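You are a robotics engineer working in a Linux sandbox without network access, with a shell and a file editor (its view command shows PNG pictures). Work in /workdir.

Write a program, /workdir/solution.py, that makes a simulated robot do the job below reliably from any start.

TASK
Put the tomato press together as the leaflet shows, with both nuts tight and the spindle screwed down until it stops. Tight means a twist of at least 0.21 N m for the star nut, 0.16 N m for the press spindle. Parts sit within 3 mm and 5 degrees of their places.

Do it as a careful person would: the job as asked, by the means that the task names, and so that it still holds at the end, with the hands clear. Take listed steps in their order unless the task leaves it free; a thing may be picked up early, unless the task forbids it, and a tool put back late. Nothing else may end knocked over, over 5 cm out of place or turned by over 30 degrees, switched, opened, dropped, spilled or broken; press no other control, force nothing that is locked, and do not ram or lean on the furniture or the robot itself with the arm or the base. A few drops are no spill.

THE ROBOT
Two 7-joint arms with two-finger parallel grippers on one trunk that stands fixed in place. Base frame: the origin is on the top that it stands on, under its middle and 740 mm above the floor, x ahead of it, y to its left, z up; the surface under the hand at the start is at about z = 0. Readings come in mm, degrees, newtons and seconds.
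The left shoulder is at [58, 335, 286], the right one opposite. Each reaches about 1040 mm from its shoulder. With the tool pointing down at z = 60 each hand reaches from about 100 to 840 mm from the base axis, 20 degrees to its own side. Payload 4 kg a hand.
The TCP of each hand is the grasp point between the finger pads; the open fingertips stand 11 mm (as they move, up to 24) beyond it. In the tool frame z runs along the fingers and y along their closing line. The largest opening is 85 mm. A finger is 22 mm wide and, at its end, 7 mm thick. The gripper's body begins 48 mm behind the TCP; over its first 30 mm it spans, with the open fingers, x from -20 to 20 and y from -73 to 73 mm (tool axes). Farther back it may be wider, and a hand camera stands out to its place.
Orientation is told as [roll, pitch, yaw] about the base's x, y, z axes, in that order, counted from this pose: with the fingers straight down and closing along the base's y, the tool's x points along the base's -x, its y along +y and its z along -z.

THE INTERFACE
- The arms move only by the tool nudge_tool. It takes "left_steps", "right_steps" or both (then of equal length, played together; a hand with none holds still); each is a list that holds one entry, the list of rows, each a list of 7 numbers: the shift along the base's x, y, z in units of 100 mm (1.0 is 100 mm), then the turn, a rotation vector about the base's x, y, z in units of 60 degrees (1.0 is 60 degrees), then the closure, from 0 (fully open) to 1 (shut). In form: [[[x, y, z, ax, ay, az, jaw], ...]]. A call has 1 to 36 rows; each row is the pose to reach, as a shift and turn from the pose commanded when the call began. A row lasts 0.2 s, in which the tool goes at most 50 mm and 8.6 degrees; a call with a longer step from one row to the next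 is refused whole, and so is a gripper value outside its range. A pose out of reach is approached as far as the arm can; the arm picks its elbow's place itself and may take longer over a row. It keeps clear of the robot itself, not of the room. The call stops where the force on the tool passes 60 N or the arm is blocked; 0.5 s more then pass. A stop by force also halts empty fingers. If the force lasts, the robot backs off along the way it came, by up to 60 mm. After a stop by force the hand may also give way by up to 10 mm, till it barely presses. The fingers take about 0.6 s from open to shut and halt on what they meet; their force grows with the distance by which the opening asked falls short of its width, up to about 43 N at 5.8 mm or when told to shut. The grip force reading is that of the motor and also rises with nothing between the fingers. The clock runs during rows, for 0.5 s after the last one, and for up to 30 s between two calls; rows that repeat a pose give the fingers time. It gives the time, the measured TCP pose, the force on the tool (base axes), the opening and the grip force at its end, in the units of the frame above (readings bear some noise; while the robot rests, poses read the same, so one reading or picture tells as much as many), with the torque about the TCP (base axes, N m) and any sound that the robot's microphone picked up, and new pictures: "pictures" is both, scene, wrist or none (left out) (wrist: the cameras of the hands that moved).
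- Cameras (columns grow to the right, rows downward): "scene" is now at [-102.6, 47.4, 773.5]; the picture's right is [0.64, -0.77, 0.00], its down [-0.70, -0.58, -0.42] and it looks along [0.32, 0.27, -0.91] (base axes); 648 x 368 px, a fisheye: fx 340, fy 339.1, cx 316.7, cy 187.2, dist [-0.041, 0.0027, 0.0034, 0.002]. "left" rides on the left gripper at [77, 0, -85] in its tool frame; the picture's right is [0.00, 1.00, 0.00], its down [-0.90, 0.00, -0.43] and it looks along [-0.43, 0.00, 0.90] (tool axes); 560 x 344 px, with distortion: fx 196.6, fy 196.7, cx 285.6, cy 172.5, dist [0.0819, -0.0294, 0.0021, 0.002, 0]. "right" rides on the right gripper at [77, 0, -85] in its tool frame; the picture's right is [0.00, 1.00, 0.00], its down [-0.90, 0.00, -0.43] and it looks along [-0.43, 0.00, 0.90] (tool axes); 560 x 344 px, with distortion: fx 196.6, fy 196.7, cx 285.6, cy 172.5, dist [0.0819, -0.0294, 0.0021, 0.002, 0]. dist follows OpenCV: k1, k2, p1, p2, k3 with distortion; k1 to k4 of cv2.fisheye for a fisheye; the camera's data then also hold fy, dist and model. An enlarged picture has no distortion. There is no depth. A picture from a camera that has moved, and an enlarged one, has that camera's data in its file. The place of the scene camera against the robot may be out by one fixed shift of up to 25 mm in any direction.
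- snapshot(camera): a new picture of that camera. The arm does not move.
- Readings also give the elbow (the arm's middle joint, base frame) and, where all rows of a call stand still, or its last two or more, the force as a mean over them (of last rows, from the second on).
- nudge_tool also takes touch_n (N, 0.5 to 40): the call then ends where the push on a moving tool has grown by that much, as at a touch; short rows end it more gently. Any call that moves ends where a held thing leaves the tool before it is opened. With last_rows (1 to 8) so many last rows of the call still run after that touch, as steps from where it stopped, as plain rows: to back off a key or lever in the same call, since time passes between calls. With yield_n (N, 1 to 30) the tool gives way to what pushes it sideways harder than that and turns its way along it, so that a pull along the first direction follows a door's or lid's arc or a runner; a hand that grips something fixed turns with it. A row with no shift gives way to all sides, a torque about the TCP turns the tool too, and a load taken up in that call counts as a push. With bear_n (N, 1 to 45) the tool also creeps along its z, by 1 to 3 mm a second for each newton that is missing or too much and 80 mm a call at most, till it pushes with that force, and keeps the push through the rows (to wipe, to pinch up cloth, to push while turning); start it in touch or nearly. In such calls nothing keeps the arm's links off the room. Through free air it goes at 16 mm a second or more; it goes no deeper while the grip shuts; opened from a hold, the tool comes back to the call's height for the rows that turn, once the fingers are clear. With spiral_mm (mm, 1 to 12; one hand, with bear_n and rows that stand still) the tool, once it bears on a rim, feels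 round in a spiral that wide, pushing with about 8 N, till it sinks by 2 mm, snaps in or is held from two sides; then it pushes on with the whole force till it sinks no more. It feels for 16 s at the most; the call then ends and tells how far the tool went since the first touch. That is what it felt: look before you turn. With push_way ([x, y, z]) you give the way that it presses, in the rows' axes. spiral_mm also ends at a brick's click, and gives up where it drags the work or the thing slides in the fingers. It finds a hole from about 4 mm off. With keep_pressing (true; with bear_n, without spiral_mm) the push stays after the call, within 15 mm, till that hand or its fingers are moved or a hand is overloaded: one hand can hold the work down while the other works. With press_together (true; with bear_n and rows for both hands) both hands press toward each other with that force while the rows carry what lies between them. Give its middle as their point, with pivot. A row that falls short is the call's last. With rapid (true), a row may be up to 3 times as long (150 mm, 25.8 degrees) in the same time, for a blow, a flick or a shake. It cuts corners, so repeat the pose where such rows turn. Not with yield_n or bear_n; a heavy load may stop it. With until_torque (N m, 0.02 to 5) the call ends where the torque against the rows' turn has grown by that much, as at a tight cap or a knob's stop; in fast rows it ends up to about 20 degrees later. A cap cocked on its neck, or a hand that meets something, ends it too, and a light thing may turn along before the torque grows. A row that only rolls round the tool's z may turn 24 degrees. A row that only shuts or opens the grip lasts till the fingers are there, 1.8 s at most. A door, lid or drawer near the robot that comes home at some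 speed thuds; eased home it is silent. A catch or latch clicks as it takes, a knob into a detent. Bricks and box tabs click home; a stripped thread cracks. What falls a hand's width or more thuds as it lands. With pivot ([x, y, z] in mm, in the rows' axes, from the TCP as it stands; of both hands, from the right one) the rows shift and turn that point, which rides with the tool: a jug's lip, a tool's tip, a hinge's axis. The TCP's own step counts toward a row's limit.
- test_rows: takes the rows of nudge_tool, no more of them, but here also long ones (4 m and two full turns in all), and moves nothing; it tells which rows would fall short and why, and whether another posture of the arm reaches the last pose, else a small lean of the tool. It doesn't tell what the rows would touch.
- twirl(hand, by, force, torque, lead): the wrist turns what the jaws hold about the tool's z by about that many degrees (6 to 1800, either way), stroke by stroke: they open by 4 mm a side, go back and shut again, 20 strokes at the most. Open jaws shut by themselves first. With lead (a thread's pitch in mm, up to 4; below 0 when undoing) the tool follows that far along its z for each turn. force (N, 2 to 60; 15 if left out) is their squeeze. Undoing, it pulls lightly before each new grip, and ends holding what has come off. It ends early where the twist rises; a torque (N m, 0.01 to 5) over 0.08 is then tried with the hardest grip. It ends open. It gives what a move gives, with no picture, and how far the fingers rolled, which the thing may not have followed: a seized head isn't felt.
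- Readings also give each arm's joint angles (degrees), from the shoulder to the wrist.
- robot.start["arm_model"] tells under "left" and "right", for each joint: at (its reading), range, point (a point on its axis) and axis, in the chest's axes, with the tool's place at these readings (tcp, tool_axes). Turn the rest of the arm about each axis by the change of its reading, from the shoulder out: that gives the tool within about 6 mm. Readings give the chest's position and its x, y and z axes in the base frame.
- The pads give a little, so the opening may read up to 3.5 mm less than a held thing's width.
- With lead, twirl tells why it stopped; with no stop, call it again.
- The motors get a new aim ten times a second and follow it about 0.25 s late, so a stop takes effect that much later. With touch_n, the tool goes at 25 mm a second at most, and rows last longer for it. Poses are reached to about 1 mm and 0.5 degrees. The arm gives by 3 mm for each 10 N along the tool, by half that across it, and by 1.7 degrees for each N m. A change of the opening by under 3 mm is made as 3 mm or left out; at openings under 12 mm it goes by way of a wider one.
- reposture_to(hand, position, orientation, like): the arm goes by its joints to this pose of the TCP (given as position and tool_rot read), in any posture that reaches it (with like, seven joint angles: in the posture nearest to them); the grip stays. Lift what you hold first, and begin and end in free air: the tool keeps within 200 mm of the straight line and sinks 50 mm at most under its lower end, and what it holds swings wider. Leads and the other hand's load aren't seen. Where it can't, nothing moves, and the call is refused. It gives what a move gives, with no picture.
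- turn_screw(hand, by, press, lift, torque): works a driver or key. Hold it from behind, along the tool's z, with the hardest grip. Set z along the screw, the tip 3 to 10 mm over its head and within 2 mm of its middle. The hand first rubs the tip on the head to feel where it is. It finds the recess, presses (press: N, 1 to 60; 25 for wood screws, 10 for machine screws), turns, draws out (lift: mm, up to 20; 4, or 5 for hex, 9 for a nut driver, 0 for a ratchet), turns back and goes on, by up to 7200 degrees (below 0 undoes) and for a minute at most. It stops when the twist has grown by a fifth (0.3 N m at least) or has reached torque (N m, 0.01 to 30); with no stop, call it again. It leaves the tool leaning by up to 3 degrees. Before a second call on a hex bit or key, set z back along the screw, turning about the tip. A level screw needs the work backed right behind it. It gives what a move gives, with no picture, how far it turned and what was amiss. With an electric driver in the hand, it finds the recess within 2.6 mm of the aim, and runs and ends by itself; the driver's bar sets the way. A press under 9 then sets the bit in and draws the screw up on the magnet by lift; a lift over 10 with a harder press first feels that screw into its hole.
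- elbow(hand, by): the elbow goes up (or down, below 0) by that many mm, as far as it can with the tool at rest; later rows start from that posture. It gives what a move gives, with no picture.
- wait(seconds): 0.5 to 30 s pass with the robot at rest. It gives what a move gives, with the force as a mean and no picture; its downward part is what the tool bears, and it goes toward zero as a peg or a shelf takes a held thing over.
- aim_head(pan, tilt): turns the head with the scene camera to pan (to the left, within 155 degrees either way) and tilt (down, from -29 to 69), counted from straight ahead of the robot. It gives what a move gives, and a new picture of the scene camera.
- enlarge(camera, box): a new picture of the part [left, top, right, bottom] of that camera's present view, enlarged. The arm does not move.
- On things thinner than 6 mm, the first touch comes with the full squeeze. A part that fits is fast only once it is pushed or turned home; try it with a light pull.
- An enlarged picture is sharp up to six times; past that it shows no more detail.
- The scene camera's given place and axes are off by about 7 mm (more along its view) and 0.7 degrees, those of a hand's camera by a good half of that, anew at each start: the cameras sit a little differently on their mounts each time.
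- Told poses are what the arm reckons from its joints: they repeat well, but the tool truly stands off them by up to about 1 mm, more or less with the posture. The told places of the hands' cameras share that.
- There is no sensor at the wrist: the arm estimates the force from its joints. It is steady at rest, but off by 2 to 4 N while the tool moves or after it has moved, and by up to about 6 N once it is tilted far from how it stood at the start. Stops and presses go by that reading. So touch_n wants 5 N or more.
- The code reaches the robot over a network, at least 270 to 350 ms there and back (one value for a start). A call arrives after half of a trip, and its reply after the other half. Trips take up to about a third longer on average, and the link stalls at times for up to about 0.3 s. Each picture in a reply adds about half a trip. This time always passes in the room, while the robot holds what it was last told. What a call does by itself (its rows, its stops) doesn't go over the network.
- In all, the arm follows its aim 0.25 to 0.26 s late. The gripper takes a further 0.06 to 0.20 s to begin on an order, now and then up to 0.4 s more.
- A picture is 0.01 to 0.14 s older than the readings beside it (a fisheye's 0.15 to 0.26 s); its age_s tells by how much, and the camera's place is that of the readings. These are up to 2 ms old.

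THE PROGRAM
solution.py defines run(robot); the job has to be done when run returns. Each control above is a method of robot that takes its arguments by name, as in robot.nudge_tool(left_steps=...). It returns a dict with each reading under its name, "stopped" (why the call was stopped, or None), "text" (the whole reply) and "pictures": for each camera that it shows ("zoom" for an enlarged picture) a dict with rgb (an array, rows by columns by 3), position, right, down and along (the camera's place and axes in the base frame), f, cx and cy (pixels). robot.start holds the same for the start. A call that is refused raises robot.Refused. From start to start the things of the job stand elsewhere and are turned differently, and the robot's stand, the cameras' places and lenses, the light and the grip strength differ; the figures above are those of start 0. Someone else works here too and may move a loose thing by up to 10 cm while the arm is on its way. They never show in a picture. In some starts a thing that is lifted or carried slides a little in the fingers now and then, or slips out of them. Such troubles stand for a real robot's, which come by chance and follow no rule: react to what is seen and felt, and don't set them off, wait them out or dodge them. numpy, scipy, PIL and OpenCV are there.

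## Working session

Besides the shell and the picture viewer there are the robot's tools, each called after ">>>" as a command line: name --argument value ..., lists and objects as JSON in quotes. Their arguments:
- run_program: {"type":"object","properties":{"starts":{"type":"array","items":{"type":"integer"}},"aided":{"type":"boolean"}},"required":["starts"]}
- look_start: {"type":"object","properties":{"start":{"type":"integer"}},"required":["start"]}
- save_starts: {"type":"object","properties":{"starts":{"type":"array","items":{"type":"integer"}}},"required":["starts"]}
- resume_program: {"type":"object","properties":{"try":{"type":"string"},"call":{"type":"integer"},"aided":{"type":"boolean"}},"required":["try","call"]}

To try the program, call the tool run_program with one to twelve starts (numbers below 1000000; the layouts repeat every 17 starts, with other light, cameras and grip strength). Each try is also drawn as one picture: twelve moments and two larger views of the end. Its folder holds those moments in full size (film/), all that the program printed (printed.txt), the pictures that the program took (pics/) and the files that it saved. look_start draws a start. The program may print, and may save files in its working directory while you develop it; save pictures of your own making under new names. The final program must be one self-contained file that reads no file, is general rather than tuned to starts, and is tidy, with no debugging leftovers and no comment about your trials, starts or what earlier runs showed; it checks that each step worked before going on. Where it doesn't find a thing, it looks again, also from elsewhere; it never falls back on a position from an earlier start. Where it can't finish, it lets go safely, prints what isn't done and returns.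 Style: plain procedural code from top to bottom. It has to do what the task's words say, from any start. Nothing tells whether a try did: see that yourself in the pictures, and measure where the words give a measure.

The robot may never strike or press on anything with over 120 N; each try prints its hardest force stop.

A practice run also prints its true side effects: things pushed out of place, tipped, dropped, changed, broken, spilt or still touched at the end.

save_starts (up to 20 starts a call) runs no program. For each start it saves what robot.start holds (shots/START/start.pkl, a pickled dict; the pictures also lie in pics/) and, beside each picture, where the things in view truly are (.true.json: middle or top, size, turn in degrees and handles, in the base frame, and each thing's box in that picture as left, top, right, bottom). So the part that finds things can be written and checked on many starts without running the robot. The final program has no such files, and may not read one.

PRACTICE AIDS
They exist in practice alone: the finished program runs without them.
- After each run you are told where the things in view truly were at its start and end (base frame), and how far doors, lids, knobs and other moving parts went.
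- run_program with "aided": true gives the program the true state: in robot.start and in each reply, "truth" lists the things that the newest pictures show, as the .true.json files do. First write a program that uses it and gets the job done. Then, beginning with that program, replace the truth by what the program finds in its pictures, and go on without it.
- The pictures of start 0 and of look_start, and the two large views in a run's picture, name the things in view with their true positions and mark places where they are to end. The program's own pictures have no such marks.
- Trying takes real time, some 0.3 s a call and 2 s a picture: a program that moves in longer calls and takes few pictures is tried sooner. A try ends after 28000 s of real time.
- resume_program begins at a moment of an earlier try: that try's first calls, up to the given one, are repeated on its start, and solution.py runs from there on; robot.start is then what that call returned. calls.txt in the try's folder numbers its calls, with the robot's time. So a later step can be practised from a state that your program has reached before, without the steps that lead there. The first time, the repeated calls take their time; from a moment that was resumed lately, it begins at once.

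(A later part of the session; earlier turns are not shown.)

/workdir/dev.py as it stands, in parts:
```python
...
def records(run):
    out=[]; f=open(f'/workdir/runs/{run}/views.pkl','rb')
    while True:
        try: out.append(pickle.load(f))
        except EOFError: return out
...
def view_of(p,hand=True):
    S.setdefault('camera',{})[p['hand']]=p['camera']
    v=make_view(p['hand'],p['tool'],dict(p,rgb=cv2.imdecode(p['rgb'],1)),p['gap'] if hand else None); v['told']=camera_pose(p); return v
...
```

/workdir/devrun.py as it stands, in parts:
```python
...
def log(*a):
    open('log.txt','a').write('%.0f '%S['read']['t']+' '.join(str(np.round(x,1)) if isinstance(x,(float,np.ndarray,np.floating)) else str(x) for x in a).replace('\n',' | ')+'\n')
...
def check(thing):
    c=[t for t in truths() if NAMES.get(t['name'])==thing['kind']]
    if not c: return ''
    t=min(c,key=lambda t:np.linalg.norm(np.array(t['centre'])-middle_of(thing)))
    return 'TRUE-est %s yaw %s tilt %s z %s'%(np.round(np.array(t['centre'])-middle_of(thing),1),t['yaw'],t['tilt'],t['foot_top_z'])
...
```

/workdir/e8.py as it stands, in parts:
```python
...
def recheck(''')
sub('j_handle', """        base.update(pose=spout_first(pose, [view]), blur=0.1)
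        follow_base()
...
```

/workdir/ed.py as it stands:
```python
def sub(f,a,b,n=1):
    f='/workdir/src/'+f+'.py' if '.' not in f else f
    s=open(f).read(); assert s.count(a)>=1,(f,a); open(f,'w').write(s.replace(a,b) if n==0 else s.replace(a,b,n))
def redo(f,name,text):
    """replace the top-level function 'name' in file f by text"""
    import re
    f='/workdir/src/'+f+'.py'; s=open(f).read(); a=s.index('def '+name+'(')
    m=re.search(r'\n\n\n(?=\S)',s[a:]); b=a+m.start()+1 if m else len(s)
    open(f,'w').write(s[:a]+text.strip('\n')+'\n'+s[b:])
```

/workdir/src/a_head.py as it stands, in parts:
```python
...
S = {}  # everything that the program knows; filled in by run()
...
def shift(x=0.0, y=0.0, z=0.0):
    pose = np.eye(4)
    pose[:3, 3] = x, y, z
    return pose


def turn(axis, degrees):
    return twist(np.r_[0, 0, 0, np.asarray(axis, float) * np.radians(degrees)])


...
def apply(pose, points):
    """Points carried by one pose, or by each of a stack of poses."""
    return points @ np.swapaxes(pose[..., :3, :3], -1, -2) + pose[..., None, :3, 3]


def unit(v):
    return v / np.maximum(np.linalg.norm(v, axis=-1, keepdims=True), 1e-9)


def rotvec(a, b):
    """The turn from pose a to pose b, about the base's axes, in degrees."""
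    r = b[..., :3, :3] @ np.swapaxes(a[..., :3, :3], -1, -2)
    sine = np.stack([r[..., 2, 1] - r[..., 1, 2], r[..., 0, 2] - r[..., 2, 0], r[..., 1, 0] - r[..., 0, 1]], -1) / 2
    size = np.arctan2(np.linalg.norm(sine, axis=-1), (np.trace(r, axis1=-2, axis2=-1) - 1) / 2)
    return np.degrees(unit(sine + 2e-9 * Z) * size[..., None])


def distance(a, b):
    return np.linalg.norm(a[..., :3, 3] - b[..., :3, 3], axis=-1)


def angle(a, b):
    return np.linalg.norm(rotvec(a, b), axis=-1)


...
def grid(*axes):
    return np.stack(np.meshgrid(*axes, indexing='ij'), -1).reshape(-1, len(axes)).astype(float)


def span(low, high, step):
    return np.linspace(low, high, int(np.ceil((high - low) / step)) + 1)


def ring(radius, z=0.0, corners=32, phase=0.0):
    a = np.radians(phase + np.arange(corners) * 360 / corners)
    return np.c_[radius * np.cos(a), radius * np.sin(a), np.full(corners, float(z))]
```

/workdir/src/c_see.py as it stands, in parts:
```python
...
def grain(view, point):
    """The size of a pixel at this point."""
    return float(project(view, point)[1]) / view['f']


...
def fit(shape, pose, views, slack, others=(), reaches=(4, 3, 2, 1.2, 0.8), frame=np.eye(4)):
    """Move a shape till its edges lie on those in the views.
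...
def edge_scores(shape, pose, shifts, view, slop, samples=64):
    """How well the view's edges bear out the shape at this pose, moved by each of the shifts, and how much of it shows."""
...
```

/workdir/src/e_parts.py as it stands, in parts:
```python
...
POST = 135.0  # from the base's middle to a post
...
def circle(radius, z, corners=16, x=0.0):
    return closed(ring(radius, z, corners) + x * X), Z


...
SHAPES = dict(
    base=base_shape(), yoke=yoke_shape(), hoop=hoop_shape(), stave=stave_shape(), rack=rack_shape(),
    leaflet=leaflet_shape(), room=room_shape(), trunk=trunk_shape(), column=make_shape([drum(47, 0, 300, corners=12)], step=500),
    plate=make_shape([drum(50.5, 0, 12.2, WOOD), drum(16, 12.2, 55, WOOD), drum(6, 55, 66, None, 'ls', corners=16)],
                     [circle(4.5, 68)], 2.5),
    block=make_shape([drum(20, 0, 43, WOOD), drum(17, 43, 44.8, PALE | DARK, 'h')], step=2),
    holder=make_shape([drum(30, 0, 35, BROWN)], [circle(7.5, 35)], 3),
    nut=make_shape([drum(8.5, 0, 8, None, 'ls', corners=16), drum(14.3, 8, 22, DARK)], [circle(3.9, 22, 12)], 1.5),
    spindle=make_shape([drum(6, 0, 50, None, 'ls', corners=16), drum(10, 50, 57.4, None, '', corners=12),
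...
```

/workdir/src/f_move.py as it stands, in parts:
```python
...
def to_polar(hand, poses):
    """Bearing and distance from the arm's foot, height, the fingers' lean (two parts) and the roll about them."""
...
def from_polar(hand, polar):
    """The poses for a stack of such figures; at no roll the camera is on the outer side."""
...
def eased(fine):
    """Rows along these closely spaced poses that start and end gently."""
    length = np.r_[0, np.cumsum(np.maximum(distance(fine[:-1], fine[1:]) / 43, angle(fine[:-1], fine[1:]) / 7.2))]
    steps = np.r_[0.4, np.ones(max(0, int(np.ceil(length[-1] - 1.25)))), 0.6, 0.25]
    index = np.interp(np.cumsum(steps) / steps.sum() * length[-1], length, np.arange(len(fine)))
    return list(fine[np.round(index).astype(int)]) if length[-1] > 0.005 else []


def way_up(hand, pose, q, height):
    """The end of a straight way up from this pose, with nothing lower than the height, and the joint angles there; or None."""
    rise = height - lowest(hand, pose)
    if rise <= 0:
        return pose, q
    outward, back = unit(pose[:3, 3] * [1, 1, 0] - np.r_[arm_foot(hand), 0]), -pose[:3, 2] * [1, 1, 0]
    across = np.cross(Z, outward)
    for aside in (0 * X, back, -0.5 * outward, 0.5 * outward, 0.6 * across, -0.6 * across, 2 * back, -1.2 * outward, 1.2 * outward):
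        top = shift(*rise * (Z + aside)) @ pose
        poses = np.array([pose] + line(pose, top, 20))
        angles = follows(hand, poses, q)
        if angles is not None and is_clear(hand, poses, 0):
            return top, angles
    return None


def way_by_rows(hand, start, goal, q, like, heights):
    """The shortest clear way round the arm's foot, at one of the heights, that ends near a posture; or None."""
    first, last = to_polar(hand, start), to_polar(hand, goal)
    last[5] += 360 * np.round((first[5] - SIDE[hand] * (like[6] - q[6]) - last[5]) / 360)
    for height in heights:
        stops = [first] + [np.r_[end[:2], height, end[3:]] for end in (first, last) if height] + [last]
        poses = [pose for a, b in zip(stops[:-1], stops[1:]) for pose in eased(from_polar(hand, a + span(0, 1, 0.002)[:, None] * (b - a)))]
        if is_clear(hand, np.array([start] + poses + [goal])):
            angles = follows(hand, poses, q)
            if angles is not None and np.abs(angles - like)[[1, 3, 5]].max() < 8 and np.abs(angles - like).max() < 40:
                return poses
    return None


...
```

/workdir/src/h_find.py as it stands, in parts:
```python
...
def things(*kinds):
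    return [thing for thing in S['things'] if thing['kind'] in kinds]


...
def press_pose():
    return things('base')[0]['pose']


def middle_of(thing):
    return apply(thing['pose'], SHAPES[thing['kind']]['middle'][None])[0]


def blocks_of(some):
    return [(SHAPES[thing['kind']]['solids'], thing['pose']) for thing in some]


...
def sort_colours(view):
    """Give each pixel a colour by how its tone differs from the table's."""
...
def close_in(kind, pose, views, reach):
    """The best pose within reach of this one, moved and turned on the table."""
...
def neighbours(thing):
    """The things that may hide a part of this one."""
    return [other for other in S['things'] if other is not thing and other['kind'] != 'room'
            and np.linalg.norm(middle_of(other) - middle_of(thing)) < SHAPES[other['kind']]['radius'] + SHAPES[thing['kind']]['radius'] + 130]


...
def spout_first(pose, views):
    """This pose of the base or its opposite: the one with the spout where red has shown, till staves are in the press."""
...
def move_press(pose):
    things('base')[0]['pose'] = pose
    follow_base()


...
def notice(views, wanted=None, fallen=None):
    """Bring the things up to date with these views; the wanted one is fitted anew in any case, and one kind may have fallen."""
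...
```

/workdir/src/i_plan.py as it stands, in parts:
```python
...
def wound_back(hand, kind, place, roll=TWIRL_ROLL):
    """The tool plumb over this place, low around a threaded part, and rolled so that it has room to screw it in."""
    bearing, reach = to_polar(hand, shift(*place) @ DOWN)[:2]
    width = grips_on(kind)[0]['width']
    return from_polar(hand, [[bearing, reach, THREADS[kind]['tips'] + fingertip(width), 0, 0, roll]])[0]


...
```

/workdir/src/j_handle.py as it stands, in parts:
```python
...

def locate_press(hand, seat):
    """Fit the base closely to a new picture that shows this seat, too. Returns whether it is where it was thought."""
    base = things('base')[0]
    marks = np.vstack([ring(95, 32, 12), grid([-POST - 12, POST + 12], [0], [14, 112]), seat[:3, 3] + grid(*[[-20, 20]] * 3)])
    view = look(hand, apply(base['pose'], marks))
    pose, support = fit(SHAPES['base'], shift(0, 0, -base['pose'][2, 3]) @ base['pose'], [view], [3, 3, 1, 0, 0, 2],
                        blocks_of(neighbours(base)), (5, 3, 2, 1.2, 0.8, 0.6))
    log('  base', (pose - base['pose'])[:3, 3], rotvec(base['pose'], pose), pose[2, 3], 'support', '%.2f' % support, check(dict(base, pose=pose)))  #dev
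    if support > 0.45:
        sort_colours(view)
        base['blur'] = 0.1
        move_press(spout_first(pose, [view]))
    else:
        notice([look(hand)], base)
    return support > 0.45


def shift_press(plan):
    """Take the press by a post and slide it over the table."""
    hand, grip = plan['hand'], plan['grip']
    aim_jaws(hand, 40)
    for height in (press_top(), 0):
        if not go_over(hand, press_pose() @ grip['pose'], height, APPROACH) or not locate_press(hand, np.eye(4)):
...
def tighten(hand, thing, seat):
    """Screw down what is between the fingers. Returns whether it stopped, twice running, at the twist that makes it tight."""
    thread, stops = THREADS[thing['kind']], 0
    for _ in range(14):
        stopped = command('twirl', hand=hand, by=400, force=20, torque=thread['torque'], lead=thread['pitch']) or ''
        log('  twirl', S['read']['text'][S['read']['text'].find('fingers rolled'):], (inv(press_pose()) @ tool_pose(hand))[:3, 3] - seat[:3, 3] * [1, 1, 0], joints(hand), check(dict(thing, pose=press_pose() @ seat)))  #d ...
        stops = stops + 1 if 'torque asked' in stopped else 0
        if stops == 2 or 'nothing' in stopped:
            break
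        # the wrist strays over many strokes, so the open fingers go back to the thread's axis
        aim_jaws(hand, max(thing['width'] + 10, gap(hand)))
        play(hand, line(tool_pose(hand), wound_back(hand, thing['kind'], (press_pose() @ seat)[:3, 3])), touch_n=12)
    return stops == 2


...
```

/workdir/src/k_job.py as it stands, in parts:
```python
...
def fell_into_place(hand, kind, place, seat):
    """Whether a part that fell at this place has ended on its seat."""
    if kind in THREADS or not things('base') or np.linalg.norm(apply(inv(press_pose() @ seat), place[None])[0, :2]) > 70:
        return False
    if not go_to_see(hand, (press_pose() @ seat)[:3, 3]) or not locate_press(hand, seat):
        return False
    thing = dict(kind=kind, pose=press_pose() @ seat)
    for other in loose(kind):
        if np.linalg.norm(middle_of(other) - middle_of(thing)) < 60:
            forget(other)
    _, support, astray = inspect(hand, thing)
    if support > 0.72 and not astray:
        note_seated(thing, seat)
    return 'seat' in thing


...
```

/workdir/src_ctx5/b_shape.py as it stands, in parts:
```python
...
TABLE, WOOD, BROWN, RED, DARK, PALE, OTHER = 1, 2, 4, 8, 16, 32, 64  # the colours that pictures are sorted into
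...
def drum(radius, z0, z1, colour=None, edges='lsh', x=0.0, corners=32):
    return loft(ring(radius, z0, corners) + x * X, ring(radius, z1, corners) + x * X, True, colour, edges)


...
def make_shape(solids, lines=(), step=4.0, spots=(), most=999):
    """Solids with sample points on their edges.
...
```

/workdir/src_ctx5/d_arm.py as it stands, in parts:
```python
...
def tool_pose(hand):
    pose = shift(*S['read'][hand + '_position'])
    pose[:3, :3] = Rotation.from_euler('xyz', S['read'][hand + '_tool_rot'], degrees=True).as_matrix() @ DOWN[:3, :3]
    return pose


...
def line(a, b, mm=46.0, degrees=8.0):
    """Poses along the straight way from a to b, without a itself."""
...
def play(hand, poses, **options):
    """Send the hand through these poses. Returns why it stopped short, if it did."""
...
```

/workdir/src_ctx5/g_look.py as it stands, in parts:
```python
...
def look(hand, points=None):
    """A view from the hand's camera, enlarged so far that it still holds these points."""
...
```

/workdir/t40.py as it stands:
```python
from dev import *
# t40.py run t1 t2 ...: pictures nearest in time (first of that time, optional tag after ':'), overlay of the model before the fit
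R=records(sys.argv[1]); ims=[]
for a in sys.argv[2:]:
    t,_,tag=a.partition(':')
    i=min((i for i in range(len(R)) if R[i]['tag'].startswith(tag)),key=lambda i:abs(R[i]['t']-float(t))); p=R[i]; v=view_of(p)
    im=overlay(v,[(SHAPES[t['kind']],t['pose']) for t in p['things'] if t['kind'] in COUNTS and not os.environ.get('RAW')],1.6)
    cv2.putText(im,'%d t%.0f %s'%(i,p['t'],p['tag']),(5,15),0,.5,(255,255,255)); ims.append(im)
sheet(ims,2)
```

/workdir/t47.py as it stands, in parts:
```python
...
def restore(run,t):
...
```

```bash
cd /workdir; cat ed.py; cat t57.py; cat t56.py; cat x5.py; cat t47.py; grep -h twirl runs/016_start6/log.txt | cut -c1-260 | head -30
```

```text
def sub(f,a,b,n=1):
    f='/workdir/src/'+f+'.py' if '.' not in f else f
    s=open(f).read(); assert s.count(a)>=1,(f,a); open(f,'w').write(s.replace(a,b) if n==0 else s.replace(a,b,n))
def redo(f,name,text):
    """replace the top-level function 'name' in file f by text"""
    import re
    f='/workdir/src/'+f+'.py'; s=open(f).read(); a=s.index('def '+name+'(')
    m=re.search(r'\n\n\n(?=\S)',s[a:]); b=a+m.start()+1 if m else len(s)
    open(f,'w').write(s[:a]+text.strip('\n')+'\n'+s[b:])
from t47 import *
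for run,t,tag in (('016_start12',399,'exam'),('016_start12',393,'hunt'),('015_start3',917,'exam'),('015_start3',947,'exam')):
    R=records(run); i=min((i for i in range(len(R)) if R[i]['tag'].startswith(tag)),key=lambda i:abs(R[i]['t']-t)); p=restore(run,R[i]['t']); v=view_of(R[i]); sort_colours(v)
    th=[x for x in things('nut') if lean(x['pose'])>30]
    if not th: th=[x for x in R[i+1]['things'] if x['kind']=='nut' and lean(x['pose'])>30]
    th=th[0]; pts,col,sh=shown_spots(th,v); c,r=np.round(project(v,pts[sh])[0]).astype(int).T
    print(run,t,list(zip(apply(inv(th['pose']),pts[sh])[:,2].round().astype(int).tolist(),v['colour'][r,c].tolist())))
    hub=apply(th['pose'],ring(8.5,4,12)); c,r=np.round(project(v,hub[(hub[:,2]>th['pose'][2,3]+3)])[0]).astype(int).T; print('  hub',v['colour'][r,c])
from t47 import *
import dev
G=vars(dev); G['check']=lambda t:''
# seat hypothesis on stored pictures: occupied vs empty pockets
for run,ts in (('015_start13',(464,1502,1480,250,140)),):
    R=records(run)
    for t in ts:
        i=min((i for i in range(len(R)) if R[i]['tag']=='hunt'),key=lambda i:abs(R[i]['t']-t)); p=restore(run,R[i]['t']); v=view_of(R[i]); G['look']=lambda *a:v; G['log']=lambda *a:None
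        S['things']=[x for x in S['things'] if not(x['kind']=='stave' and x.get('fallen'))]
        out=[]
        for pl in range(10):
            seat=seats_for('stave',pl)[0]; th=dict(kind='stave',pose=press_pose()@seat)
            if any(distance(x['pose'],th['pose'])<5 for x in S['seated']): out.append('S'); continue
            pose,s,a=inspect('left',th); out.append('%.2f%s'%(s,'a'*int(a)))
        print(R[i]['t'],out,[(k,'%.2f'%inspect('left',dict(kind=k,pose=press_pose()@seats_for(k)[0]))[1]) for k in ('block','hoop','yoke')])
R=records('015_start5')
for t in (800,856):
    i=min((i for i in range(len(R)) if R[i]['tag']=='examine'),key=lambda i:abs(R[i]['t']-t)); p=restore('015_start5',R[i]['t']); v=view_of(R[i]); sort_colours(v)
    th=things('yoke')[0]; print(settle(th,[v],6),th['support'],middle_of(th),tilt_of(th['pose']),th['pose'][2,0])
class Late(BaseException): pass
_command=command
def command(name,**k):
    if S['read']['t']>LIMIT: raise Late()
    return _command(name,**k)
LIMIT=1100
DROP={}
_carry_over=carry_over
def drop_it(hand):
    log('  TEST DROP',S['held'][hand]['kind'],tool_pose(hand)[:3,3]); set_jaws(hand,85); set_jaws(hand,0); still_held(hand)
def carry_over(hand,pose,height):
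    kind=S['held'][hand]['kind']
    if DROP.get(kind)=='table':
        del DROP[kind]
        up=way_up(hand,tool_pose(hand),joints(hand),110)
        if up:
            play(hand,straight(tool_pose(hand),up[0])); play(hand,line(tool_pose(hand),tool_pose(hand)@turn(Y,12)))
        drop_it(hand); return False
    ok=_carry_over(hand,pose,height)
    if ok and DROP.get(kind)=='press' and distance(pose,press_pose())<200 and height>128 or ok and kind=='plate' and DROP.get(kind)=='press':
        S['nd']=S.get('nd',0)+1
        play(hand,line(tool_pose(hand),shift(*[(0,0,0),(25,15,0),(0,0,0),(-20,30,0),(50,-40,0),(-40,-10,0)][S['nd']%6])@tool_pose(hand)))
        del DROP[kind]; drop_it(hand); return False
    return ok
def run(robot):
    import traceback
    L=layout(robot); c=[x['centre'][:2] for x in robot.start['truth'] if x['name']=='press base'][0] if 0 else 0
    mode=MODES(robot)
    try:
        begin(robot)
        for kind,place in JOB:
            if kind in ('stave','hoop') and mode!='staves': continue
            if mode=='staves' and (kind,place)==('stave',5) or (kind,place)==('nut',1): break
            if mode=='table' and place==0: DROP[kind]='table'
            if mode=='staves' and (kind,place) in (('stave',1),('stave',2),('stave',3),('stave',4),('plate',0)): DROP[kind]='press'
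            log('STEP',kind,place,'cpu',round(time.process_time()))
            try: ok=do_step(kind,place)
            except Exception: log(traceback.format_exc()); ok=False
            if not ok:
                print('FAIL',kind,place); log('FAIL',kind,place)
                if S['held']['left'] or S['held']['right'] or kind=='yoke': break
        park(S['active'])
    except Late: print('late')
def MODES(robot):
    return {9:'table',12:'table',1:'table',14:'staves'}.get(layout(robot),'plain')
from dev import *
def restore(run,t):
    R=records(run); p=[p for p in R if p['t']<=t][-1]; setup(int(run.split('start')[1]))
    S.update(things=p['things'],table=p['table'],seated=[t for t in p['things'] if 'seat' in t],shunned=[],rods=dict(left=[],right=[]),active='left',spout=np.zeros(3),clutter=np.full((MAP_SIZE,MAP_SIZE),99,np.float32))
    for h in SIDE:
        S['read'][h+'_joint angles']=p['q'][h]; T=forward(h,p['q'][h][None])[0][0]
        S['read'][h+'_position']=T[:3,3]; S['read'][h+'_tool_rot']=Rotation.from_matrix(T[:3,:3]@DOWN[:3,:3]).as_euler('xyz',degrees=True)
        S['held'][h]=next((t for t in p['things'] if t.get('hand')==h),None)
    S['read'][p['hand']+'_finger_gap']=p['gap']; S['jaw']=dict(left=1-p['gap']/85,right=1.0); S['read'][OTHER_HAND[p['hand']]+'_finger_gap']=0
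    note_rest(OTHER_HAND[p['hand']]); S['camera'][p['hand']]=p['camera']
    return p
if __name__=='__main__':
    restore('013_start21',1195)
    th=[t for t in loose('stave') if lean(t['pose'])<10][0]
    for pl in (7,8,9):
      for g in usable_grips('left',th,th['pose'],FINAL)[:3]:
        tools=press_pose()@seats_for('stave',pl)@g['pose']; tools=tools[tools[:,2,2]<0]
        print(pl,'lean',lean(g['pose']).round(),to_polar('left',tools)[:,[1,3,4,5]].round().tolist(),'room',hand_room('left',tools,16,[th]),hand_room('left',tools@shift(0,0,-40),16,[th]),postures('left',tools)[1],postures('left',shift(0,0,40)@tools)[1])
461   twirl fingers rolled: 400.0 | strokes: 3 [ 1.000e-01 -1.000e-01  1.411e+02] [-55.4   2.7   1.7 141.8  -0.5  35.5 132.2] TRUE-est [ 339.5 -306.3 -108.4] yaw 110.0 tilt 0 z [0.0, 22.0]
509   twirl fingers rolled: 400.0 | strokes: 4 [  1.    0.2 133.8] [-120.    44.   -98.9  141.1   51.8   60.4   64.9] TRUE-est [ 339.5 -306.3 -108.4] yaw 110.0 tilt 0 z [0.0, 22.0]
556   twirl fingers rolled: 400.0 | strokes: 4 [  1.3  -0.3 133.7] [-119.8   46.6 -100.7  141.1   52.8   62.8   62.8] TRUE-est [ 339.5 -306.3 -108.4] yaw 110.0 tilt 0 z [0.0, 22.0]
603   twirl fingers rolled: 400.0 | strokes: 4 [  1.   -0.  133.5] [-118.6   46.8 -101.   141.2   53.2   63.6   60.7] TRUE-est [ 339.5 -306.3 -108.4] yaw 110.0 tilt 0 z [0.0, 22.0]
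650   twirl fingers rolled: 400.0 | strokes: 4 [1.100e+00 1.000e-01 1.339e+02] [-118.8   48.1 -102.1  141.4   53.6   64.6   59.7] TRUE-est [ 339.5 -306.3 -108.4] yaw 110.0 tilt 0 z [0.0, 22.0]
682   STOPPED twirl the twist at the wrist rose to the torque asked for
682   twirl fingers rolled: 142.0 | strokes: 3 | stopped: the twist at the wrist rose to the torque asked for [  1.3   0.2 134.5] [-108.4   67.5 -116.1  141.4   56.2   87.4  119.5] TRUE-est [ 339.5 -306.3 -108.4] yaw 110.0 tilt 0 z [0.0, 22.0]
705   STOPPED twirl the twist at the wrist rose to the torque asked for
705   twirl fingers rolled: 1.0 | strokes: 2 | stopped: the twist at the wrist rose to the torque asked for [  0.5   0.6 134.7] [-120.8   39.3  -96.1  141.    49.5   56.3   29.7] TRUE-est [ 339.5 -306.3 -108.4] yaw 110.0 tilt 0 z [0.0, 22.0]
```

```bash
cd /workdir; cp -r src src_ctx6; cat > p1.py <<'EOF'
from ed import *
sub('f_move','''def way_up(''','''def polar_way(hand, first, last):
    """Rows round the arm's foot, from one set of polar figures to another."""
    return eased(from_polar(hand, first + span(0, 1, 0.002)[:, None] * (last - first)))


def way_up(''')
sub('f_move','''for pose in eased(from_polar(hand, a + span(0, 1, 0.002)[:, None] * (b - a)))]''','''for pose in polar_way(hand, a, b)]''')
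sub('j_handle','''        play(hand, line(tool_pose(hand), wound_back(hand, thing['kind'], (press_pose() @ seat)[:3, 3])), touch_n=12)
''','''        start = wound_back(hand, thing['kind'], (press_pose() @ seat)[:3, 3])
        play(hand, polar_way(hand, to_polar(hand, tool_pose(hand)), to_polar(hand, start)))
''')
redo('j_handle','locate_press','''
def locate_press(hand, seat):
    """Fit the base closely to a new picture that shows this seat, too. Returns whether it is where it was thought."""
    base = things('base')[0]
    marks = np.vstack([ring(95, 32, 12), grid([-POST - 12, POST + 12], [0], [14, 112]), seat[:3, 3] + grid(*[[-20, 20]] * 3)])
    view, level = look(hand, apply(base['pose'], marks)), shift(0, 0, -base['pose'][2, 3]) @ base['pose']
    sort_colours(view)
    pose, support = level, 0.0
    for reach in (0, 14, 40):
        if support < 0.7:
            move_press(close_in('base', close_in('base', level, [view], reach)[0], [view], 6)[0] if reach else level)
            found = fit(SHAPES['base'], base['pose'], [view], [3, 3, 1, 0, 0, 2], blocks_of(neighbours(base)), (5, 3, 2, 1.2, 0.8, 0.6))
            pose, support = max((pose, support), found, key=lambda each: each[1])
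    log('  base', (pose - level)[:3, 3], rotvec(level, pose), pose[2, 3], 'support', '%.2f' % support, check(dict(base, pose=pose)))  #dev
    if support > 0.55:
        base['blur'] = 0.1
        move_press(spout_first(pose, [view]))
    else:
        move_press(level)
        notice([look(hand)], base)
    return support > 0.55 and distance(pose, level) + 2 * angle(pose, level) < 15
''')
EOF
python3 p1.py; grep -h "  base " runs/01[3-6]_*/log.txt | sed 's/.*support \([0-9.]*\).*/\1/' | sort | uniq -c | awk '{printf "%s:%s ",$2,$1}'; echo; grep -H "  base " runs/01[3-6]_*/log.txt | awk '{for(i=1;i<=NF;i++) if($i=="support" && $(i+1)<0.72) print}' | cut -c1-200
```

```text
0.41:1 0.44:1 0.45:2 0.46:1 0.47:1 0.52:1 0.59:1 0.69:1 0.70:2 0.71:1 0.72:3 0.73:7 0.74:1 0.75:10 0.76:7 0.77:14 0.78:22 0.79:20 0.80:27 0.81:29 0.82:29 0.83:35 0.84:43 0.85:51 0.86:52 0.87:52 0.88:51 0.89:44 0.90:36 0.91:31 0.92:19 0.93:12 0.94:10 0.95:11 0.96:5 0.97:3 
runs/013_start23/log.txt:1200   base [-0.3 -0.3  0.5] [0.  0.  0.1] 0.2 support 0.71 TRUE-est [ 0.  -1.1 -0.2] yaw 178.0 tilt 0 z [0.0, 112.0]
runs/013_start23/log.txt:1224   base [-0.6 -0.4 -1. ] [ 0. -0.  0.] -0.8 support 0.70 TRUE-est [ 0.6 -0.7  0.8] yaw 178.0 tilt 0 z [0.0, 112.0]
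runs/013_start23/log.txt:1545   base [-0.1  0.7  0.2] [ 0.  -0.  -0.3] -0.7 support 0.70 TRUE-est [ 0.  -1.   0.6] yaw 178.0 tilt 0 z [0.0, 112.0]
runs/013_start26/log.txt:1905   base [-0.2  0.2 -1.1] [-0.   0.   0.2] -1.0 support 0.69 TRUE-est [2.  1.6 0.9] yaw -90.0 tilt 0 z [0.0, 112.0]
runs/016_start6/log.txt:92   base [-1.  -0.6  1.1] [0.  0.  0.3] 0.8 support 0.59 TRUE-est [ -1.3 -12.2  -0.8] yaw 175.0 tilt 0 z [0.0, 112.0]
runs/016_start6/log.txt:110   base [-1.5 -0.8 -0.9] [0. 0. 1.] -0.2 support 0.46 TRUE-est [  0.3 -11.5   0.1] yaw 175.0 tilt 0 z [0.0, 112.0]
runs/016_start6/log.txt:158   base [ 0.2 -1.1 -0.1] [ 0.   0.  -0.6] -0.3 support 0.41 TRUE-est [ 0.3 11.6  0.2] yaw 175.0 tilt 0 z [0.0, 112.0]
runs/016_start6/log.txt:179   base [ 0.1 -1.5 -0.3] [-0.   0.  -0.7] -0.5 support 0.44 TRUE-est [ 1.3 13.9  0.4] yaw 175.0 tilt 0 z [0.0, 112.0]
runs/016_start6/log.txt:183   base [-0.2 -2.   0.2] [-0.  -0.  -0.9] 0.1 support 0.45 TRUE-est [ 1.5 15.7 -0.1] yaw 175.0 tilt 0 z [0.0, 112.0]
runs/016_start6/log.txt:186   base [-1.  -1.  -0.1] [ 0.   0.  -0.4] -0.3 support 0.45 TRUE-est [ 2.7 16.9  0.2] yaw 175.0 tilt 0 z [0.0, 112.0]
runs/016_start6/log.txt:234   base [ 0.8 -1.1  0.1] [-0.  -0.  -0.8] -0.2 support 0.47 TRUE-est [ 0.6 -4.   0.1] yaw 175.0 tilt 0 z [0.0, 112.0]
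runs/016_start6/log.txt:262   base [ 0.8 -1.4  0.4] [-0.   0.  -0.4] 0.3 support 0.52 TRUE-est [-0.2 -2.6 -0.3] yaw 175.0 tilt 0 z [0.0, 112.0]
```

```bash
cd /workdir; cat > t58.py <<'EOF'
from t47 import *
import dev,sys,time
G=vars(dev); G['log']=lambda *a:None; G['check']=lambda t:''
def trial(run,i,R,off):
    p=restore(run,R[i]['t']); v=view_of(R[i]); G['look']=lambda *a:v
    true=things('base')[0]['pose'].copy()
    tr=[x for x in R[i]['truth'] if x['name']=='press base']
    G['notice']=lambda *a,**k:None
    move_press(shift(*off[:2])@true@turn(Z,off[2]))
    t0=time.process_time(); ok=locate_press(p['hand'],np.eye(4))
    e=middle_of(things('base')[0])-np.array(tr[0]['centre']) if tr else 0
    return '%s%s %.1fs'%('ok' if ok else 'no',np.round(e[:2]),time.process_time()-t0)
run='016_start6'; R=records(run)
for i in [i for i in range(len(R)) if R[i]['tag']=='locate_press' and R[i]['t']<265]: print(R[i]['t'],trial(run,i,R,(0,0,0)))
rng=np.random.default_rng(0)
for run in ('013_start18','013_start29','013_start30','013_start32'):
    R=records(run); I=[i for i in range(len(R)) if R[i]['tag']=='locate_press']
    for i in I[::6]:
        print(run,round(R[i]['t']),[trial(run,i,R,(*(r*unit(rng.normal(size=2))),a)) for r,a in ((7,1),(13,-2),(25,4),(40,-6))])
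EOF
python3 t58.py
```

```text
77.9 ok[0. 2.] 0.0s
80.0 ok[ -0. -20.] 0.0s
91.5 no[0. 1.] 0.2s
110.5 no[0. 1.] 0.2s
157.5 no[1. 2.] 0.2s
157.5 no[1. 1.] 0.2s
179.4 no[ -1. -12.] 0.2s
179.4 no[-0.  1.] 0.1s
182.9 ok[-1.  1.] 0.2s
182.9 ok[-1.  1.] 0.1s
186.5 ok[-0.  1.] 0.2s
233.6 ok[1. 1.] 0.0s
261.7 ok[-0.  1.] 0.1s
013_start18 114 ['ok[-1.  1.] 0.2s', 'no[-1.  1.] 0.2s', 'no[-1.  1.] 0.2s', 'no[-1.  1.] 0.2s']
013_start18 206 ['ok[-0.  0.] 0.2s', 'no[-0.  0.] 0.2s', 'no[-0.  0.] 0.2s', 'no[-0.  0.] 0.2s']
013_start18 394 ['ok[-0.  0.] 0.2s', 'no[-0.  0.] 0.2s', 'no[-3. 25.] 0.3s', 'no[-35.  20.] 0.3s']
013_start18 728 ['ok[-0.  1.] 0.3s', 'no[ -8. -10.] 0.2s', 'no[-24.  10.] 0.2s', 'no[-39.  -7.] 0.2s']
013_start18 996 ['ok[-1.  1.] 0.2s', 'no[-1.  1.] 0.2s', 'no[-26.  -5.] 0.2s', 'no[-1.  1.] 0.2s']
013_start18 1130 ['no[-5.  6.] 0.2s', 'no[11.  8.] 0.2s', 'no[ 15. -19.] 0.3s', 'no[24. 34.] 0.2s']
013_start29 86 ['ok[-1. -1.] 0.1s', 'no[-1. -1.] 0.1s', 'no[-1. 24.] 0.2s', 'no[-39.  13.] 0.2s']
013_start29 287 ['ok[-0. -1.] 0.1s', 'no[-0. -1.] 0.1s', 'no[-0. -1.] 0.2s', 'no[-0. -1.] 0.2s']
013_start29 547 ['ok[-1. -0.] 0.1s', 'no[-1. -0.] 0.1s', 'no[-1. -0.] 0.2s', 'no[-1. -0.] 0.2s']
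013_start29 779 ['no[ 5. -5.] 0.2s', 'no[10. -8.] 0.2s', 'no[-15.  19.] 0.2s', 'no[ 0. 40.] 0.2s']
013_start29 1130 ['ok[-1. -1.] 0.2s', 'no[-1. -1.] 0.1s', 'no[-23.  10.] 0.2s', 'no[-1. -1.] 0.2s']
013_start29 1263 ['no[-4.  5.] 0.2s', 'no[-3. 12.] 0.2s', 'no[-1. -1.] 0.2s', 'no[ 9. 39.] 0.2s']
013_start29 1793 ['ok[-1. -1.] 0.1s', 'no[-1. -1.] 0.1s', 'no[-1. -1.] 0.2s', 'no[-1. -1.] 0.3s']
013_start30 83 ['ok[-0.  0.] 0.2s', 'no[-0.  0.] 0.2s', 'no[-0.  0.] 0.2s', 'no[-0.  0.] 0.2s']
013_start30 241 ['ok[-0.  0.] 0.2s', 'no[-0.  0.] 0.2s', 'no[-0.  0.] 0.2s', 'no[-0.  0.] 0.3s']
013_start30 475 ['ok[-0.  1.] 0.2s', 'no[-0.  1.] 0.2s', 'no[-0.  1.] 0.3s', 'no[-0.  1.] 0.3s']
013_start30 610 ['ok[0. 1.] 0.2s', 'no[0. 1.] 0.2s', 'no[0. 1.] 0.3s', 'no[0. 1.] 0.3s']
013_start30 895 ['ok[-1.  1.] 0.2s', 'no[-1.  1.] 0.2s', 'no[-1.  1.] 0.2s', 'no[-1.  1.] 0.3s']
013_start30 1068 ['ok[-0.  1.] 0.2s', 'no[-0.  1.] 0.2s', 'no[-0.  1.] 0.3s', 'no[-0.  1.] 0.2s']
013_start30 1198 ['no[-6. -3.] 0.2s', 'no[ 3. -2.] 0.2s', 'no[23. -8.] 0.2s', 'no[-17. -35.] 0.2s']
013_start30 1528 ['ok[-0.  1.] 0.2s', 'no[-0.  1.] 0.2s', 'no[-0.  1.] 0.3s', 'no[-0.  1.] 0.3s']
013_start32 110 ['ok[0. 0.] 0.2s', 'no[0. 0.] 0.2s', 'no[0. 0.] 0.3s', 'no[0. 0.] 0.3s']
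013_start32 272 ['ok[1. 1.] 0.2s', 'no[1. 1.] 0.2s', 'no[1. 1.] 0.3s', 'no[1. 1.] 0.3s']
013_start32 491 ['ok[ 0. -0.] 0.2s', 'no[ 0. -0.] 0.2s', 'no[ 0. -0.] 0.2s', 'no[-33. -21.] 0.3s']
013_start32 686 ['no[ 7. -0.] 0.2s', 'no[0. 1.] 0.2s', 'no[-23. -11.] 0.2s', 'no[-24.  32.] 0.3s']
013_start32 911 ['ok[-1.  0.] 0.2s', 'no[-1.  0.] 0.2s', 'no[-1.  0.] 0.2s', 'no[-1.  0.] 0.3s']
013_start32 1005 ['ok[-0.  0.] 0.2s', 'no[-0.  0.] 0.2s', 'no[-0.  0.] 0.2s', 'no[-13.  40.] 0.3s']
```

```bash
cd /workdir; cat > p2.py <<'EOF'
from ed import *
redo('j_handle','locate_press','''
def fit_base(pose, view):
    move_press(pose)
    return fit(SHAPES['base'], pose, [view], [3, 3, 1, 0, 0, 2], blocks_of(neighbours(things('base')[0])), (5, 3, 2, 1.2, 0.8, 0.6))


def locate_press(hand, seat):
    """Fit the base closely to a new picture that shows this seat, too. Returns whether it is about where it was thought."""
    base = things('base')[0]
    marks = np.vstack([ring(95, 32, 12), grid([-POST - 12, POST + 12], [0], [14, 112]), seat[:3, 3] + grid(*[[-20, 20]] * 3)])
    view, level = look(hand, apply(base['pose'], marks)), shift(0, 0, -base['pose'][2, 3]) @ base['pose']
    fits = [fit_base(level, view)]
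    for yaw, reach in grid(span(-8, 8, 2), [15, 45]) if fits[0][1] < 0.7 else []:
        shifts, turned = grid(span(-reach, reach, 2.5), span(-reach, reach, 2.5), [0]), level @ turn(Z, yaw)
        scores = edge_scores(SHAPES['base'], turned, shifts, view, 2.5 / grain(view, level[:3, 3]), 300)[0]
        fits.append(fit_base(shift(*shifts[scores.argmax()]) @ turned, view))
    pose, support = max(fits, key=lambda each: each[1])
    log('  base', (pose - level)[:3, 3], rotvec(level, pose), pose[2, 3], 'support', '%.2f' % support, check(dict(base, pose=pose)))  #dev
    if support < 0.55:
        move_press(level)
        notice([look(hand)], base)
        return False
    sort_colours(view)
    base['blur'] = 0.1
    move_press(spout_first(pose, [view]))
    return distance(pose, level) + 2 * angle(pose, level) < 15
''')
EOF
python3 p2.py; python3 t58.py
```

```text
77.9 ok[0. 2.] 0.0s
80.0 ok[ -0. -20.] 0.0s
91.5 no[0. 1.] 0.7s
110.5 no[0. 1.] 0.7s
157.5 no[1. 2.] 0.8s
157.5 no[1. 1.] 0.8s
179.4 no[-1.  1.] 0.8s
179.4 no[-0.  1.] 0.7s
182.9 ok[-1.  1.] 0.7s
182.9 ok[-0.  1.] 0.7s
186.5 ok[-0.  1.] 0.8s
233.6 ok[1. 1.] 0.0s
261.7 ok[-0.  1.] 0.7s
013_start18 114 ['ok[-1.  1.] 0.7s', 'no[-1.  1.] 0.8s', 'no[-1.  1.] 0.8s', 'no[-1.  1.] 0.8s']
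013_start18 206 ['ok[-0.  0.] 0.9s', 'no[-0.  0.] 0.8s', 'no[-0.  0.] 0.8s', 'no[-0.  0.] 0.7s']
013_start18 394 ['ok[-0.  0.] 0.8s', 'no[-0.  0.] 0.8s', 'no[-0.  0.] 0.8s', 'no[-0.  0.] 0.8s']
013_start18 728 ['ok[-0.  1.] 0.8s', 'no[-0.  1.] 0.8s', 'no[-0.  1.] 0.8s', 'no[-0.  1.] 0.8s']
013_start18 996 ['ok[-1.  1.] 0.8s', 'no[-1.  1.] 0.8s', 'no[-1.  1.] 0.8s', 'no[-1.  1.] 0.8s']
013_start18 1130 ['ok[-1. -0.] 1.0s', 'no[-1. -0.] 0.9s', 'no[-1. -0.] 0.9s', 'no[-1. -0.] 0.8s']
013_start29 86 ['ok[-1. -1.] 0.7s', 'no[-1. -1.] 0.7s', 'no[-1. -1.] 0.6s', 'no[-1. -1.] 0.6s']
013_start29 287 ['ok[-0. -1.] 0.7s', 'no[-0. -1.] 0.8s', 'no[-0. -1.] 0.8s', 'no[-0. -1.] 0.8s']
013_start29 547 ['ok[-1. -0.] 0.9s', 'no[-1. -0.] 0.9s', 'no[-1. -0.] 0.9s', 'no[-1. -0.] 0.9s']
013_start29 779 ['ok[-0. -0.] 0.9s', 'no[-0. -0.] 0.8s', 'no[-0. -0.] 0.8s', 'no[-0. -0.] 0.8s']
013_start29 1130 ['ok[-1. -1.] 0.9s', 'no[-1. -1.] 0.9s', 'no[-1. -1.] 0.9s', 'no[-1. -1.] 0.9s']
013_start29 1263 ['ok[-1. -1.] 0.7s', 'no[-1. -1.] 0.7s', 'no[-1. -1.] 0.8s', 'no[-1. -1.] 0.7s']
013_start29 1793 ['ok[-1. -1.] 0.9s', 'no[-9. -9.] 0.8s', 'no[-1. -1.] 0.8s', 'no[-1. -1.] 0.8s']
013_start30 83 ['ok[-0.  0.] 0.7s', 'no[-0.  0.] 0.7s', 'no[-0.  0.] 0.7s', 'no[-0.  0.] 0.6s']
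013_start30 241 ['ok[-0.  0.] 0.8s', 'no[-0.  0.] 0.8s', 'no[-0.  0.] 0.8s', 'no[-0.  0.] 0.8s']
013_start30 475 ['ok[-0.  1.] 0.8s', 'no[-0.  1.] 0.8s', 'no[-0.  1.] 0.9s', 'no[-0.  1.] 0.8s']
013_start30 610 ['ok[0. 1.] 0.8s', 'no[0. 1.] 0.8s', 'no[0. 1.] 0.8s', 'no[0. 1.] 0.7s']
013_start30 895 ['ok[-1.  1.] 0.7s', 'no[-1.  1.] 0.7s', 'no[-1.  1.] 0.7s', 'no[-1.  1.] 0.6s']
013_start30 1068 ['ok[-0.  1.] 0.7s', 'no[-0.  1.] 0.7s', 'no[-0.  1.] 0.7s', 'no[-0.  1.] 0.7s']
013_start30 1198 ['ok[-0.  1.] 0.8s', 'no[-0.  1.] 0.7s', 'no[-0.  1.] 0.8s', 'no[-0.  1.] 0.7s']
013_start30 1528 ['ok[-0.  1.] 0.8s', 'no[-0.  1.] 0.8s', 'no[-0.  1.] 0.8s', 'no[-0.  1.] 0.8s']
013_start32 110 ['ok[0. 0.] 0.8s', 'no[0. 0.] 0.8s', 'no[0. 0.] 0.8s', 'no[0. 0.] 0.8s']
013_start32 272 ['ok[1. 1.] 0.8s', 'no[1. 1.] 0.8s', 'no[1. 1.] 0.8s', 'no[1. 1.] 0.7s']
013_start32 491 ['ok[ 0. -0.] 0.8s', 'no[ 0. -0.] 0.8s', 'no[ 0. -0.] 0.9s', 'no[ 0. -0.] 0.9s']
013_start32 686 ['ok[0. 1.] 0.8s', 'no[0. 1.] 0.8s', 'no[0. 1.] 0.8s', 'no[0. 1.] 0.8s']
013_start32 911 ['ok[-1.  0.] 0.8s', 'no[-1.  0.] 0.9s', 'no[-1.  0.] 0.9s', 'no[-1.  0.] 0.9s']
013_start32 1005 ['ok[-0.  0.] 0.9s', 'no[-0.  0.] 0.9s', 'no[-0.  0.] 0.9s', 'no[-1.  0.] 0.9s']
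```

```bash
cd /workdir; awk '$1>=70 && $1<=112' runs/016_start6/log.txt | cut -c1-200
```

```text
78     pic 9 locate_press
78   base [-0.5 -0.3 -0.1] [0.  0.  0.1] -0.1 support 0.88 TRUE-est [-0.2 -1.9  0.1] yaw 178.0 tilt 0 z [0.0, 112.0]
80     pic 10 locate_press
80   base [ 0.3  0.  -0.2] [0. 0. 0.] -0.3 support 0.85 TRUE-est [-0.5 -1.9  0.3] yaw 178.0 tilt 0 z [0.0, 112.0]
80  shift [40.7 16.8  0. ] left 30.0
83   feel  [-0.1 -0.  -0.5] [-0.8 -0.1 -1.6]
85   gap 18.2 [-0.1 -0.1 -1.2]
88   shifted [35.9 15.9 -1.2] [-12.2  -0.1  -2.6]
92     pic 11 locate_press
92   base [-1.  -0.6  1.1] [0.  0.  0.3] 0.8 support 0.59 TRUE-est [ -1.3 -12.2  -0.8] yaw 175.0 tilt 0 z [0.0, 112.0]
92  task left 2.0
97     pic 12 examine
97    fit plate [149.5  13.   33. ] tilt 0.0 blur 1.47 support 0.82 shown 0.89 own 1.00 bare 0.00
97    fit block [ 40.1 201.1  22.4] tilt 0.0 blur 2.11 support 0.82 shown 1.00 own 0.82 bare 0.04
97    fit holder [349.6 140.5  17.5] tilt 0.0 blur 1.59 support 0.86 shown 0.90 own 1.00 bare 0.00
97    fit nut [234.3 119.9  11. ] tilt 0.0 blur 1.55 support 0.93 shown 1.00 own 0.94 bare 0.06
97    fit hoop [285.9 284.1   8. ] tilt 0.0 blur 2.00 support 0.95 shown 1.00 own 0.90 bare 0.00
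100     pic 13 examine
100    fit plate [149.4  12.8  33. ] tilt 0.0 blur 0.77 support 0.83 shown 0.89 own 0.94 bare 0.00
100    fit nut [234.2 120.1  11. ] tilt 0.0 blur 0.85 support 0.96 shown 1.00 own 0.94 bare 0.06
100  pick plate left [149.4  12.8  33. ] aim None lean 20.0 open 43 TRUE-est [-0.4  0.2  1. ] yaw 141.0 tilt 0 z [0.0, 68.0]
103   feel  [ 0.2 -0.4 -0.8] [0.4 1.2 0.5]
105   gap 32.0 [0.8 1.  1.4] [ 0.3 -0.5 -0.5]
106   lifted 32.0 [ 0.5  2.  -1.5] [-0.23, -0.03, 0.15]
110     pic 14 check_load
110   load plate [-0.8 -0.1 -0.4] [-0.1  0.5  0.1] support 0.71 TRUE-est [-0.1 -0.3  0.7] yaw -116.0 tilt 0 z [127.0, 195.0]
110     pic 15 locate_press
110   base [-1.5 -0.8 -0.9] [0. 0. 1.] -0.2 support 0.46 TRUE-est [  0.3 -11.5   0.1] yaw 175.0 tilt 0 z [0.0, 112.0]
```

```bash
cd /workdir; python3 t40.py 016_start6 78:locate 80:locate; cat > t59.py <<'EOF'
from t47 import *
import dev,glob
# per-view spout evidence vs the final answer
for run in sorted(glob.glob('runs/01[356]_start*')):
    run=run[5:]
    try: R=records(run)
    except Exception: continue
    out=[]
    for i in [i for i in range(len(R)) if R[i]['tag']=='locate_press'][:10]:
        if not [t for t in R[i]['things'] if t['kind']=='base']: continue
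        p=restore(run,R[i]['t']); v=view_of(R[i]); sort_colours(v)
        if len(S['seated'])>=3: continue
        pose=press_pose(); spout_first(pose,[v]); out.append(round(float(-S['spout']@pose[:3,1])))
    print(run,out)
EOF
python3 t59.py
```

```text
013_start17 [9, 13, 12, 11, 4, 9]
013_start18 [0, 2, 3, 3, 5, 4]
013_start20 [9, 9, 9, 9, 8, 9]
013_start21 [14, 14, 5, 6, 8, 9, 9]
013_start22 [9, 2, 9, 9, 4, 7, 7, 4, 4, 7]
013_start23 [7, 13, 10, 15, 8, 2, 9, 7]
013_start24 [0, 3, 11, 10, 6, 9]
013_start26 [9, 3, 0, 0, 6, 9, 9, 9, 9, 9]
013_start28 [4, 9, 9, 9, 6, 9, 9, 9, 4, 9]
013_start29 [8, 4, 0, 2, 5, 9]
013_start30 [0, 3, 11, 11, 10, 6]
013_start32 [3, 7, 13, 7, 5, 9]
015_start13 [0, 3, 0, 0, 11, 13]
015_start15 [3, 9, 13, 14, 14, 14]
015_start3 [9, 9, 13, 12, 14, 14]
015_start5 [9, 5]
015_start6 [9, 15, 9, 9, 9, 9]
016_start1 [0, 0, 11, 10, 5, 6]
016_start12 [12, 13, 9, 6, 14, 12]
016_start14 [9, 13, 1, -4, 12, 13]
016_start6 [2, 0, -9, -3, 5, 5, 1, 2, 0, -1]
016_start9 [9, 12, 0, 0, 10, 9, 11]
```

View /workdir/pics/a.png

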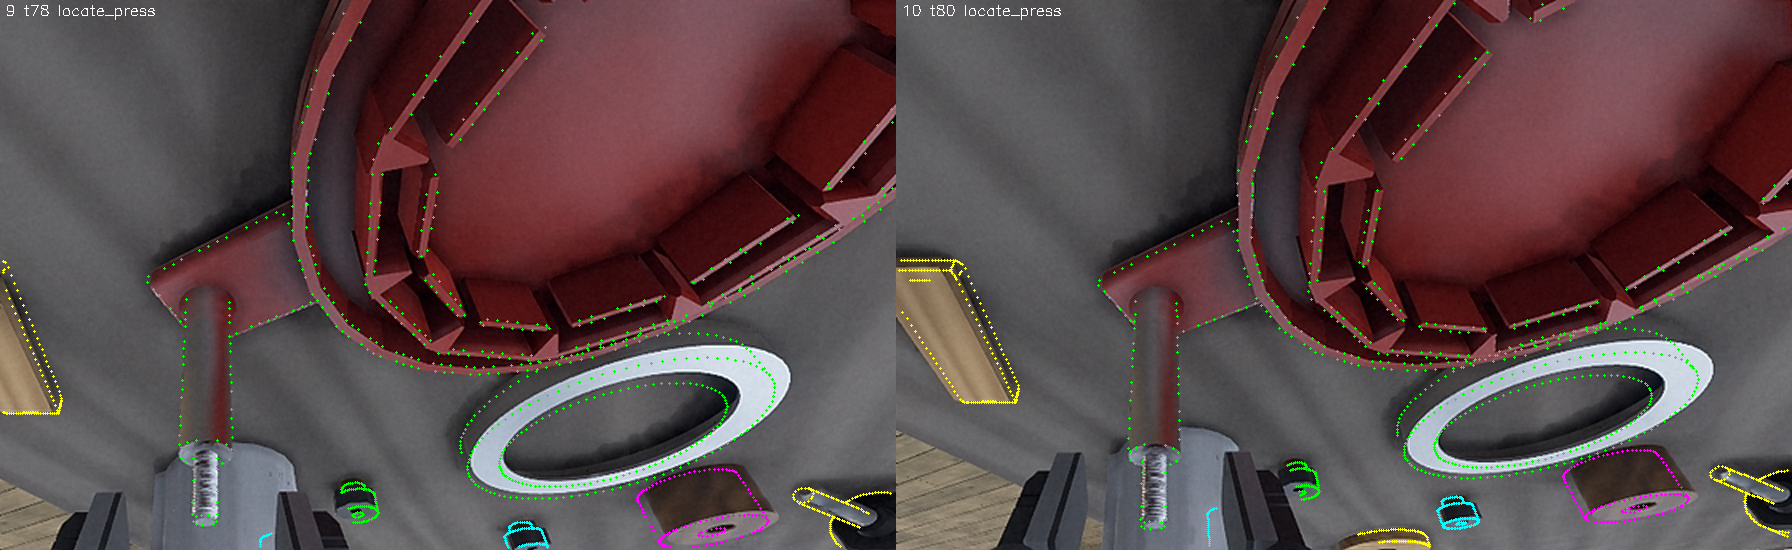

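```bash
cd /workdir; cat > p3.py <<'EOF'
from ed import *
sub('e_parts','''    nut=make_shape([drum(8.5, 0, 8, None, 'ls', corners=16), drum(14.3, 8, 22, DARK)], [circle(3.9, 22, 12)], 1.5),''',
'''    nut=make_shape([drum(8.5, 0, 8, None, 'ls', corners=16), drum(9.7, 6.8, 8, None, '', corners=16), drum(14.3, 8, 22, DARK)],
                   [circle(3.9, 22, 12)], 1.5),''')
EOF
python3 p3.py; python3 t57.py; cat t34.py | head -60; cat all.sh
```

```text
016_start12 399 [(15, 16), (15, 16), (15, 16), (15, 16)]
  hub [2 2 2 2 2]
016_start12 393 [(15, 16), (15, 16), (15, 16)]
  hub [2 2 2 2 2]
015_start3 917 [(15, 16), (15, 16), (15, 16), (15, 16)]
  hub [2 2 2 2 4]
015_start3 947 [(22, 16), (22, 16), (22, 16), (22, 16), (22, 16), (22, 16), (22, 16), (22, 16), (22, 16), (22, 16), (22, 16), (15, 16), (15, 16), (15, 16), (15, 16)]
  hub [2 2 2 2]
from mock import *
def sim(s,verbose=False):
    start(s,verbose); out=[]; t0=time.time()
    for kind,place in JOB:
        t=M['t']; M['notes']=[]
        if verbose: print('STEP',kind,place)
        M['stop']=None; ok=do_step(kind,place)
        out.append(f"{kind[:2]}{M['t']-t:.0f}"+('' if M['notes'] in (['sL1','sL'],[kind[0]+'L']) else ''.join('/'+n for n in M['notes']))+('' if ok else 'FAIL'+str([middle_of(t).round().astype(int).tolist() for t in things(kind) if 'seat' not in t][:2])+('HELD' if S['held']['left'] or S['held']['right'] else '')))
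        if not ok:
            th=S['held']['left'] or S['held']['right'] or (loose(kind) or [None])[0]; S['held']=dict(left=None,right=None)
            if th: th.update(hand=None,seat=seats_for(kind,place)[0]); S['seated'].append(th); follow_base()
    print(s,'cpu',round(time.time()-t0),'t',round(M['t']),'rep',M.pop('nrep',0),' '.join(out),flush=True)
for s in [int(a) for a in sys.argv[1:]]: sim(s,len(sys.argv)==2)
python3 $1 0 1 2 3 4 5 6 7 8 > /tmp/o1 2>&1 &  python3 $1 9 10 11 12 13 14 15 16 > /tmp/o2 2>&1; wait; cat /tmp/o1 /tmp/o2 | cut -c1-${2:-500}
```

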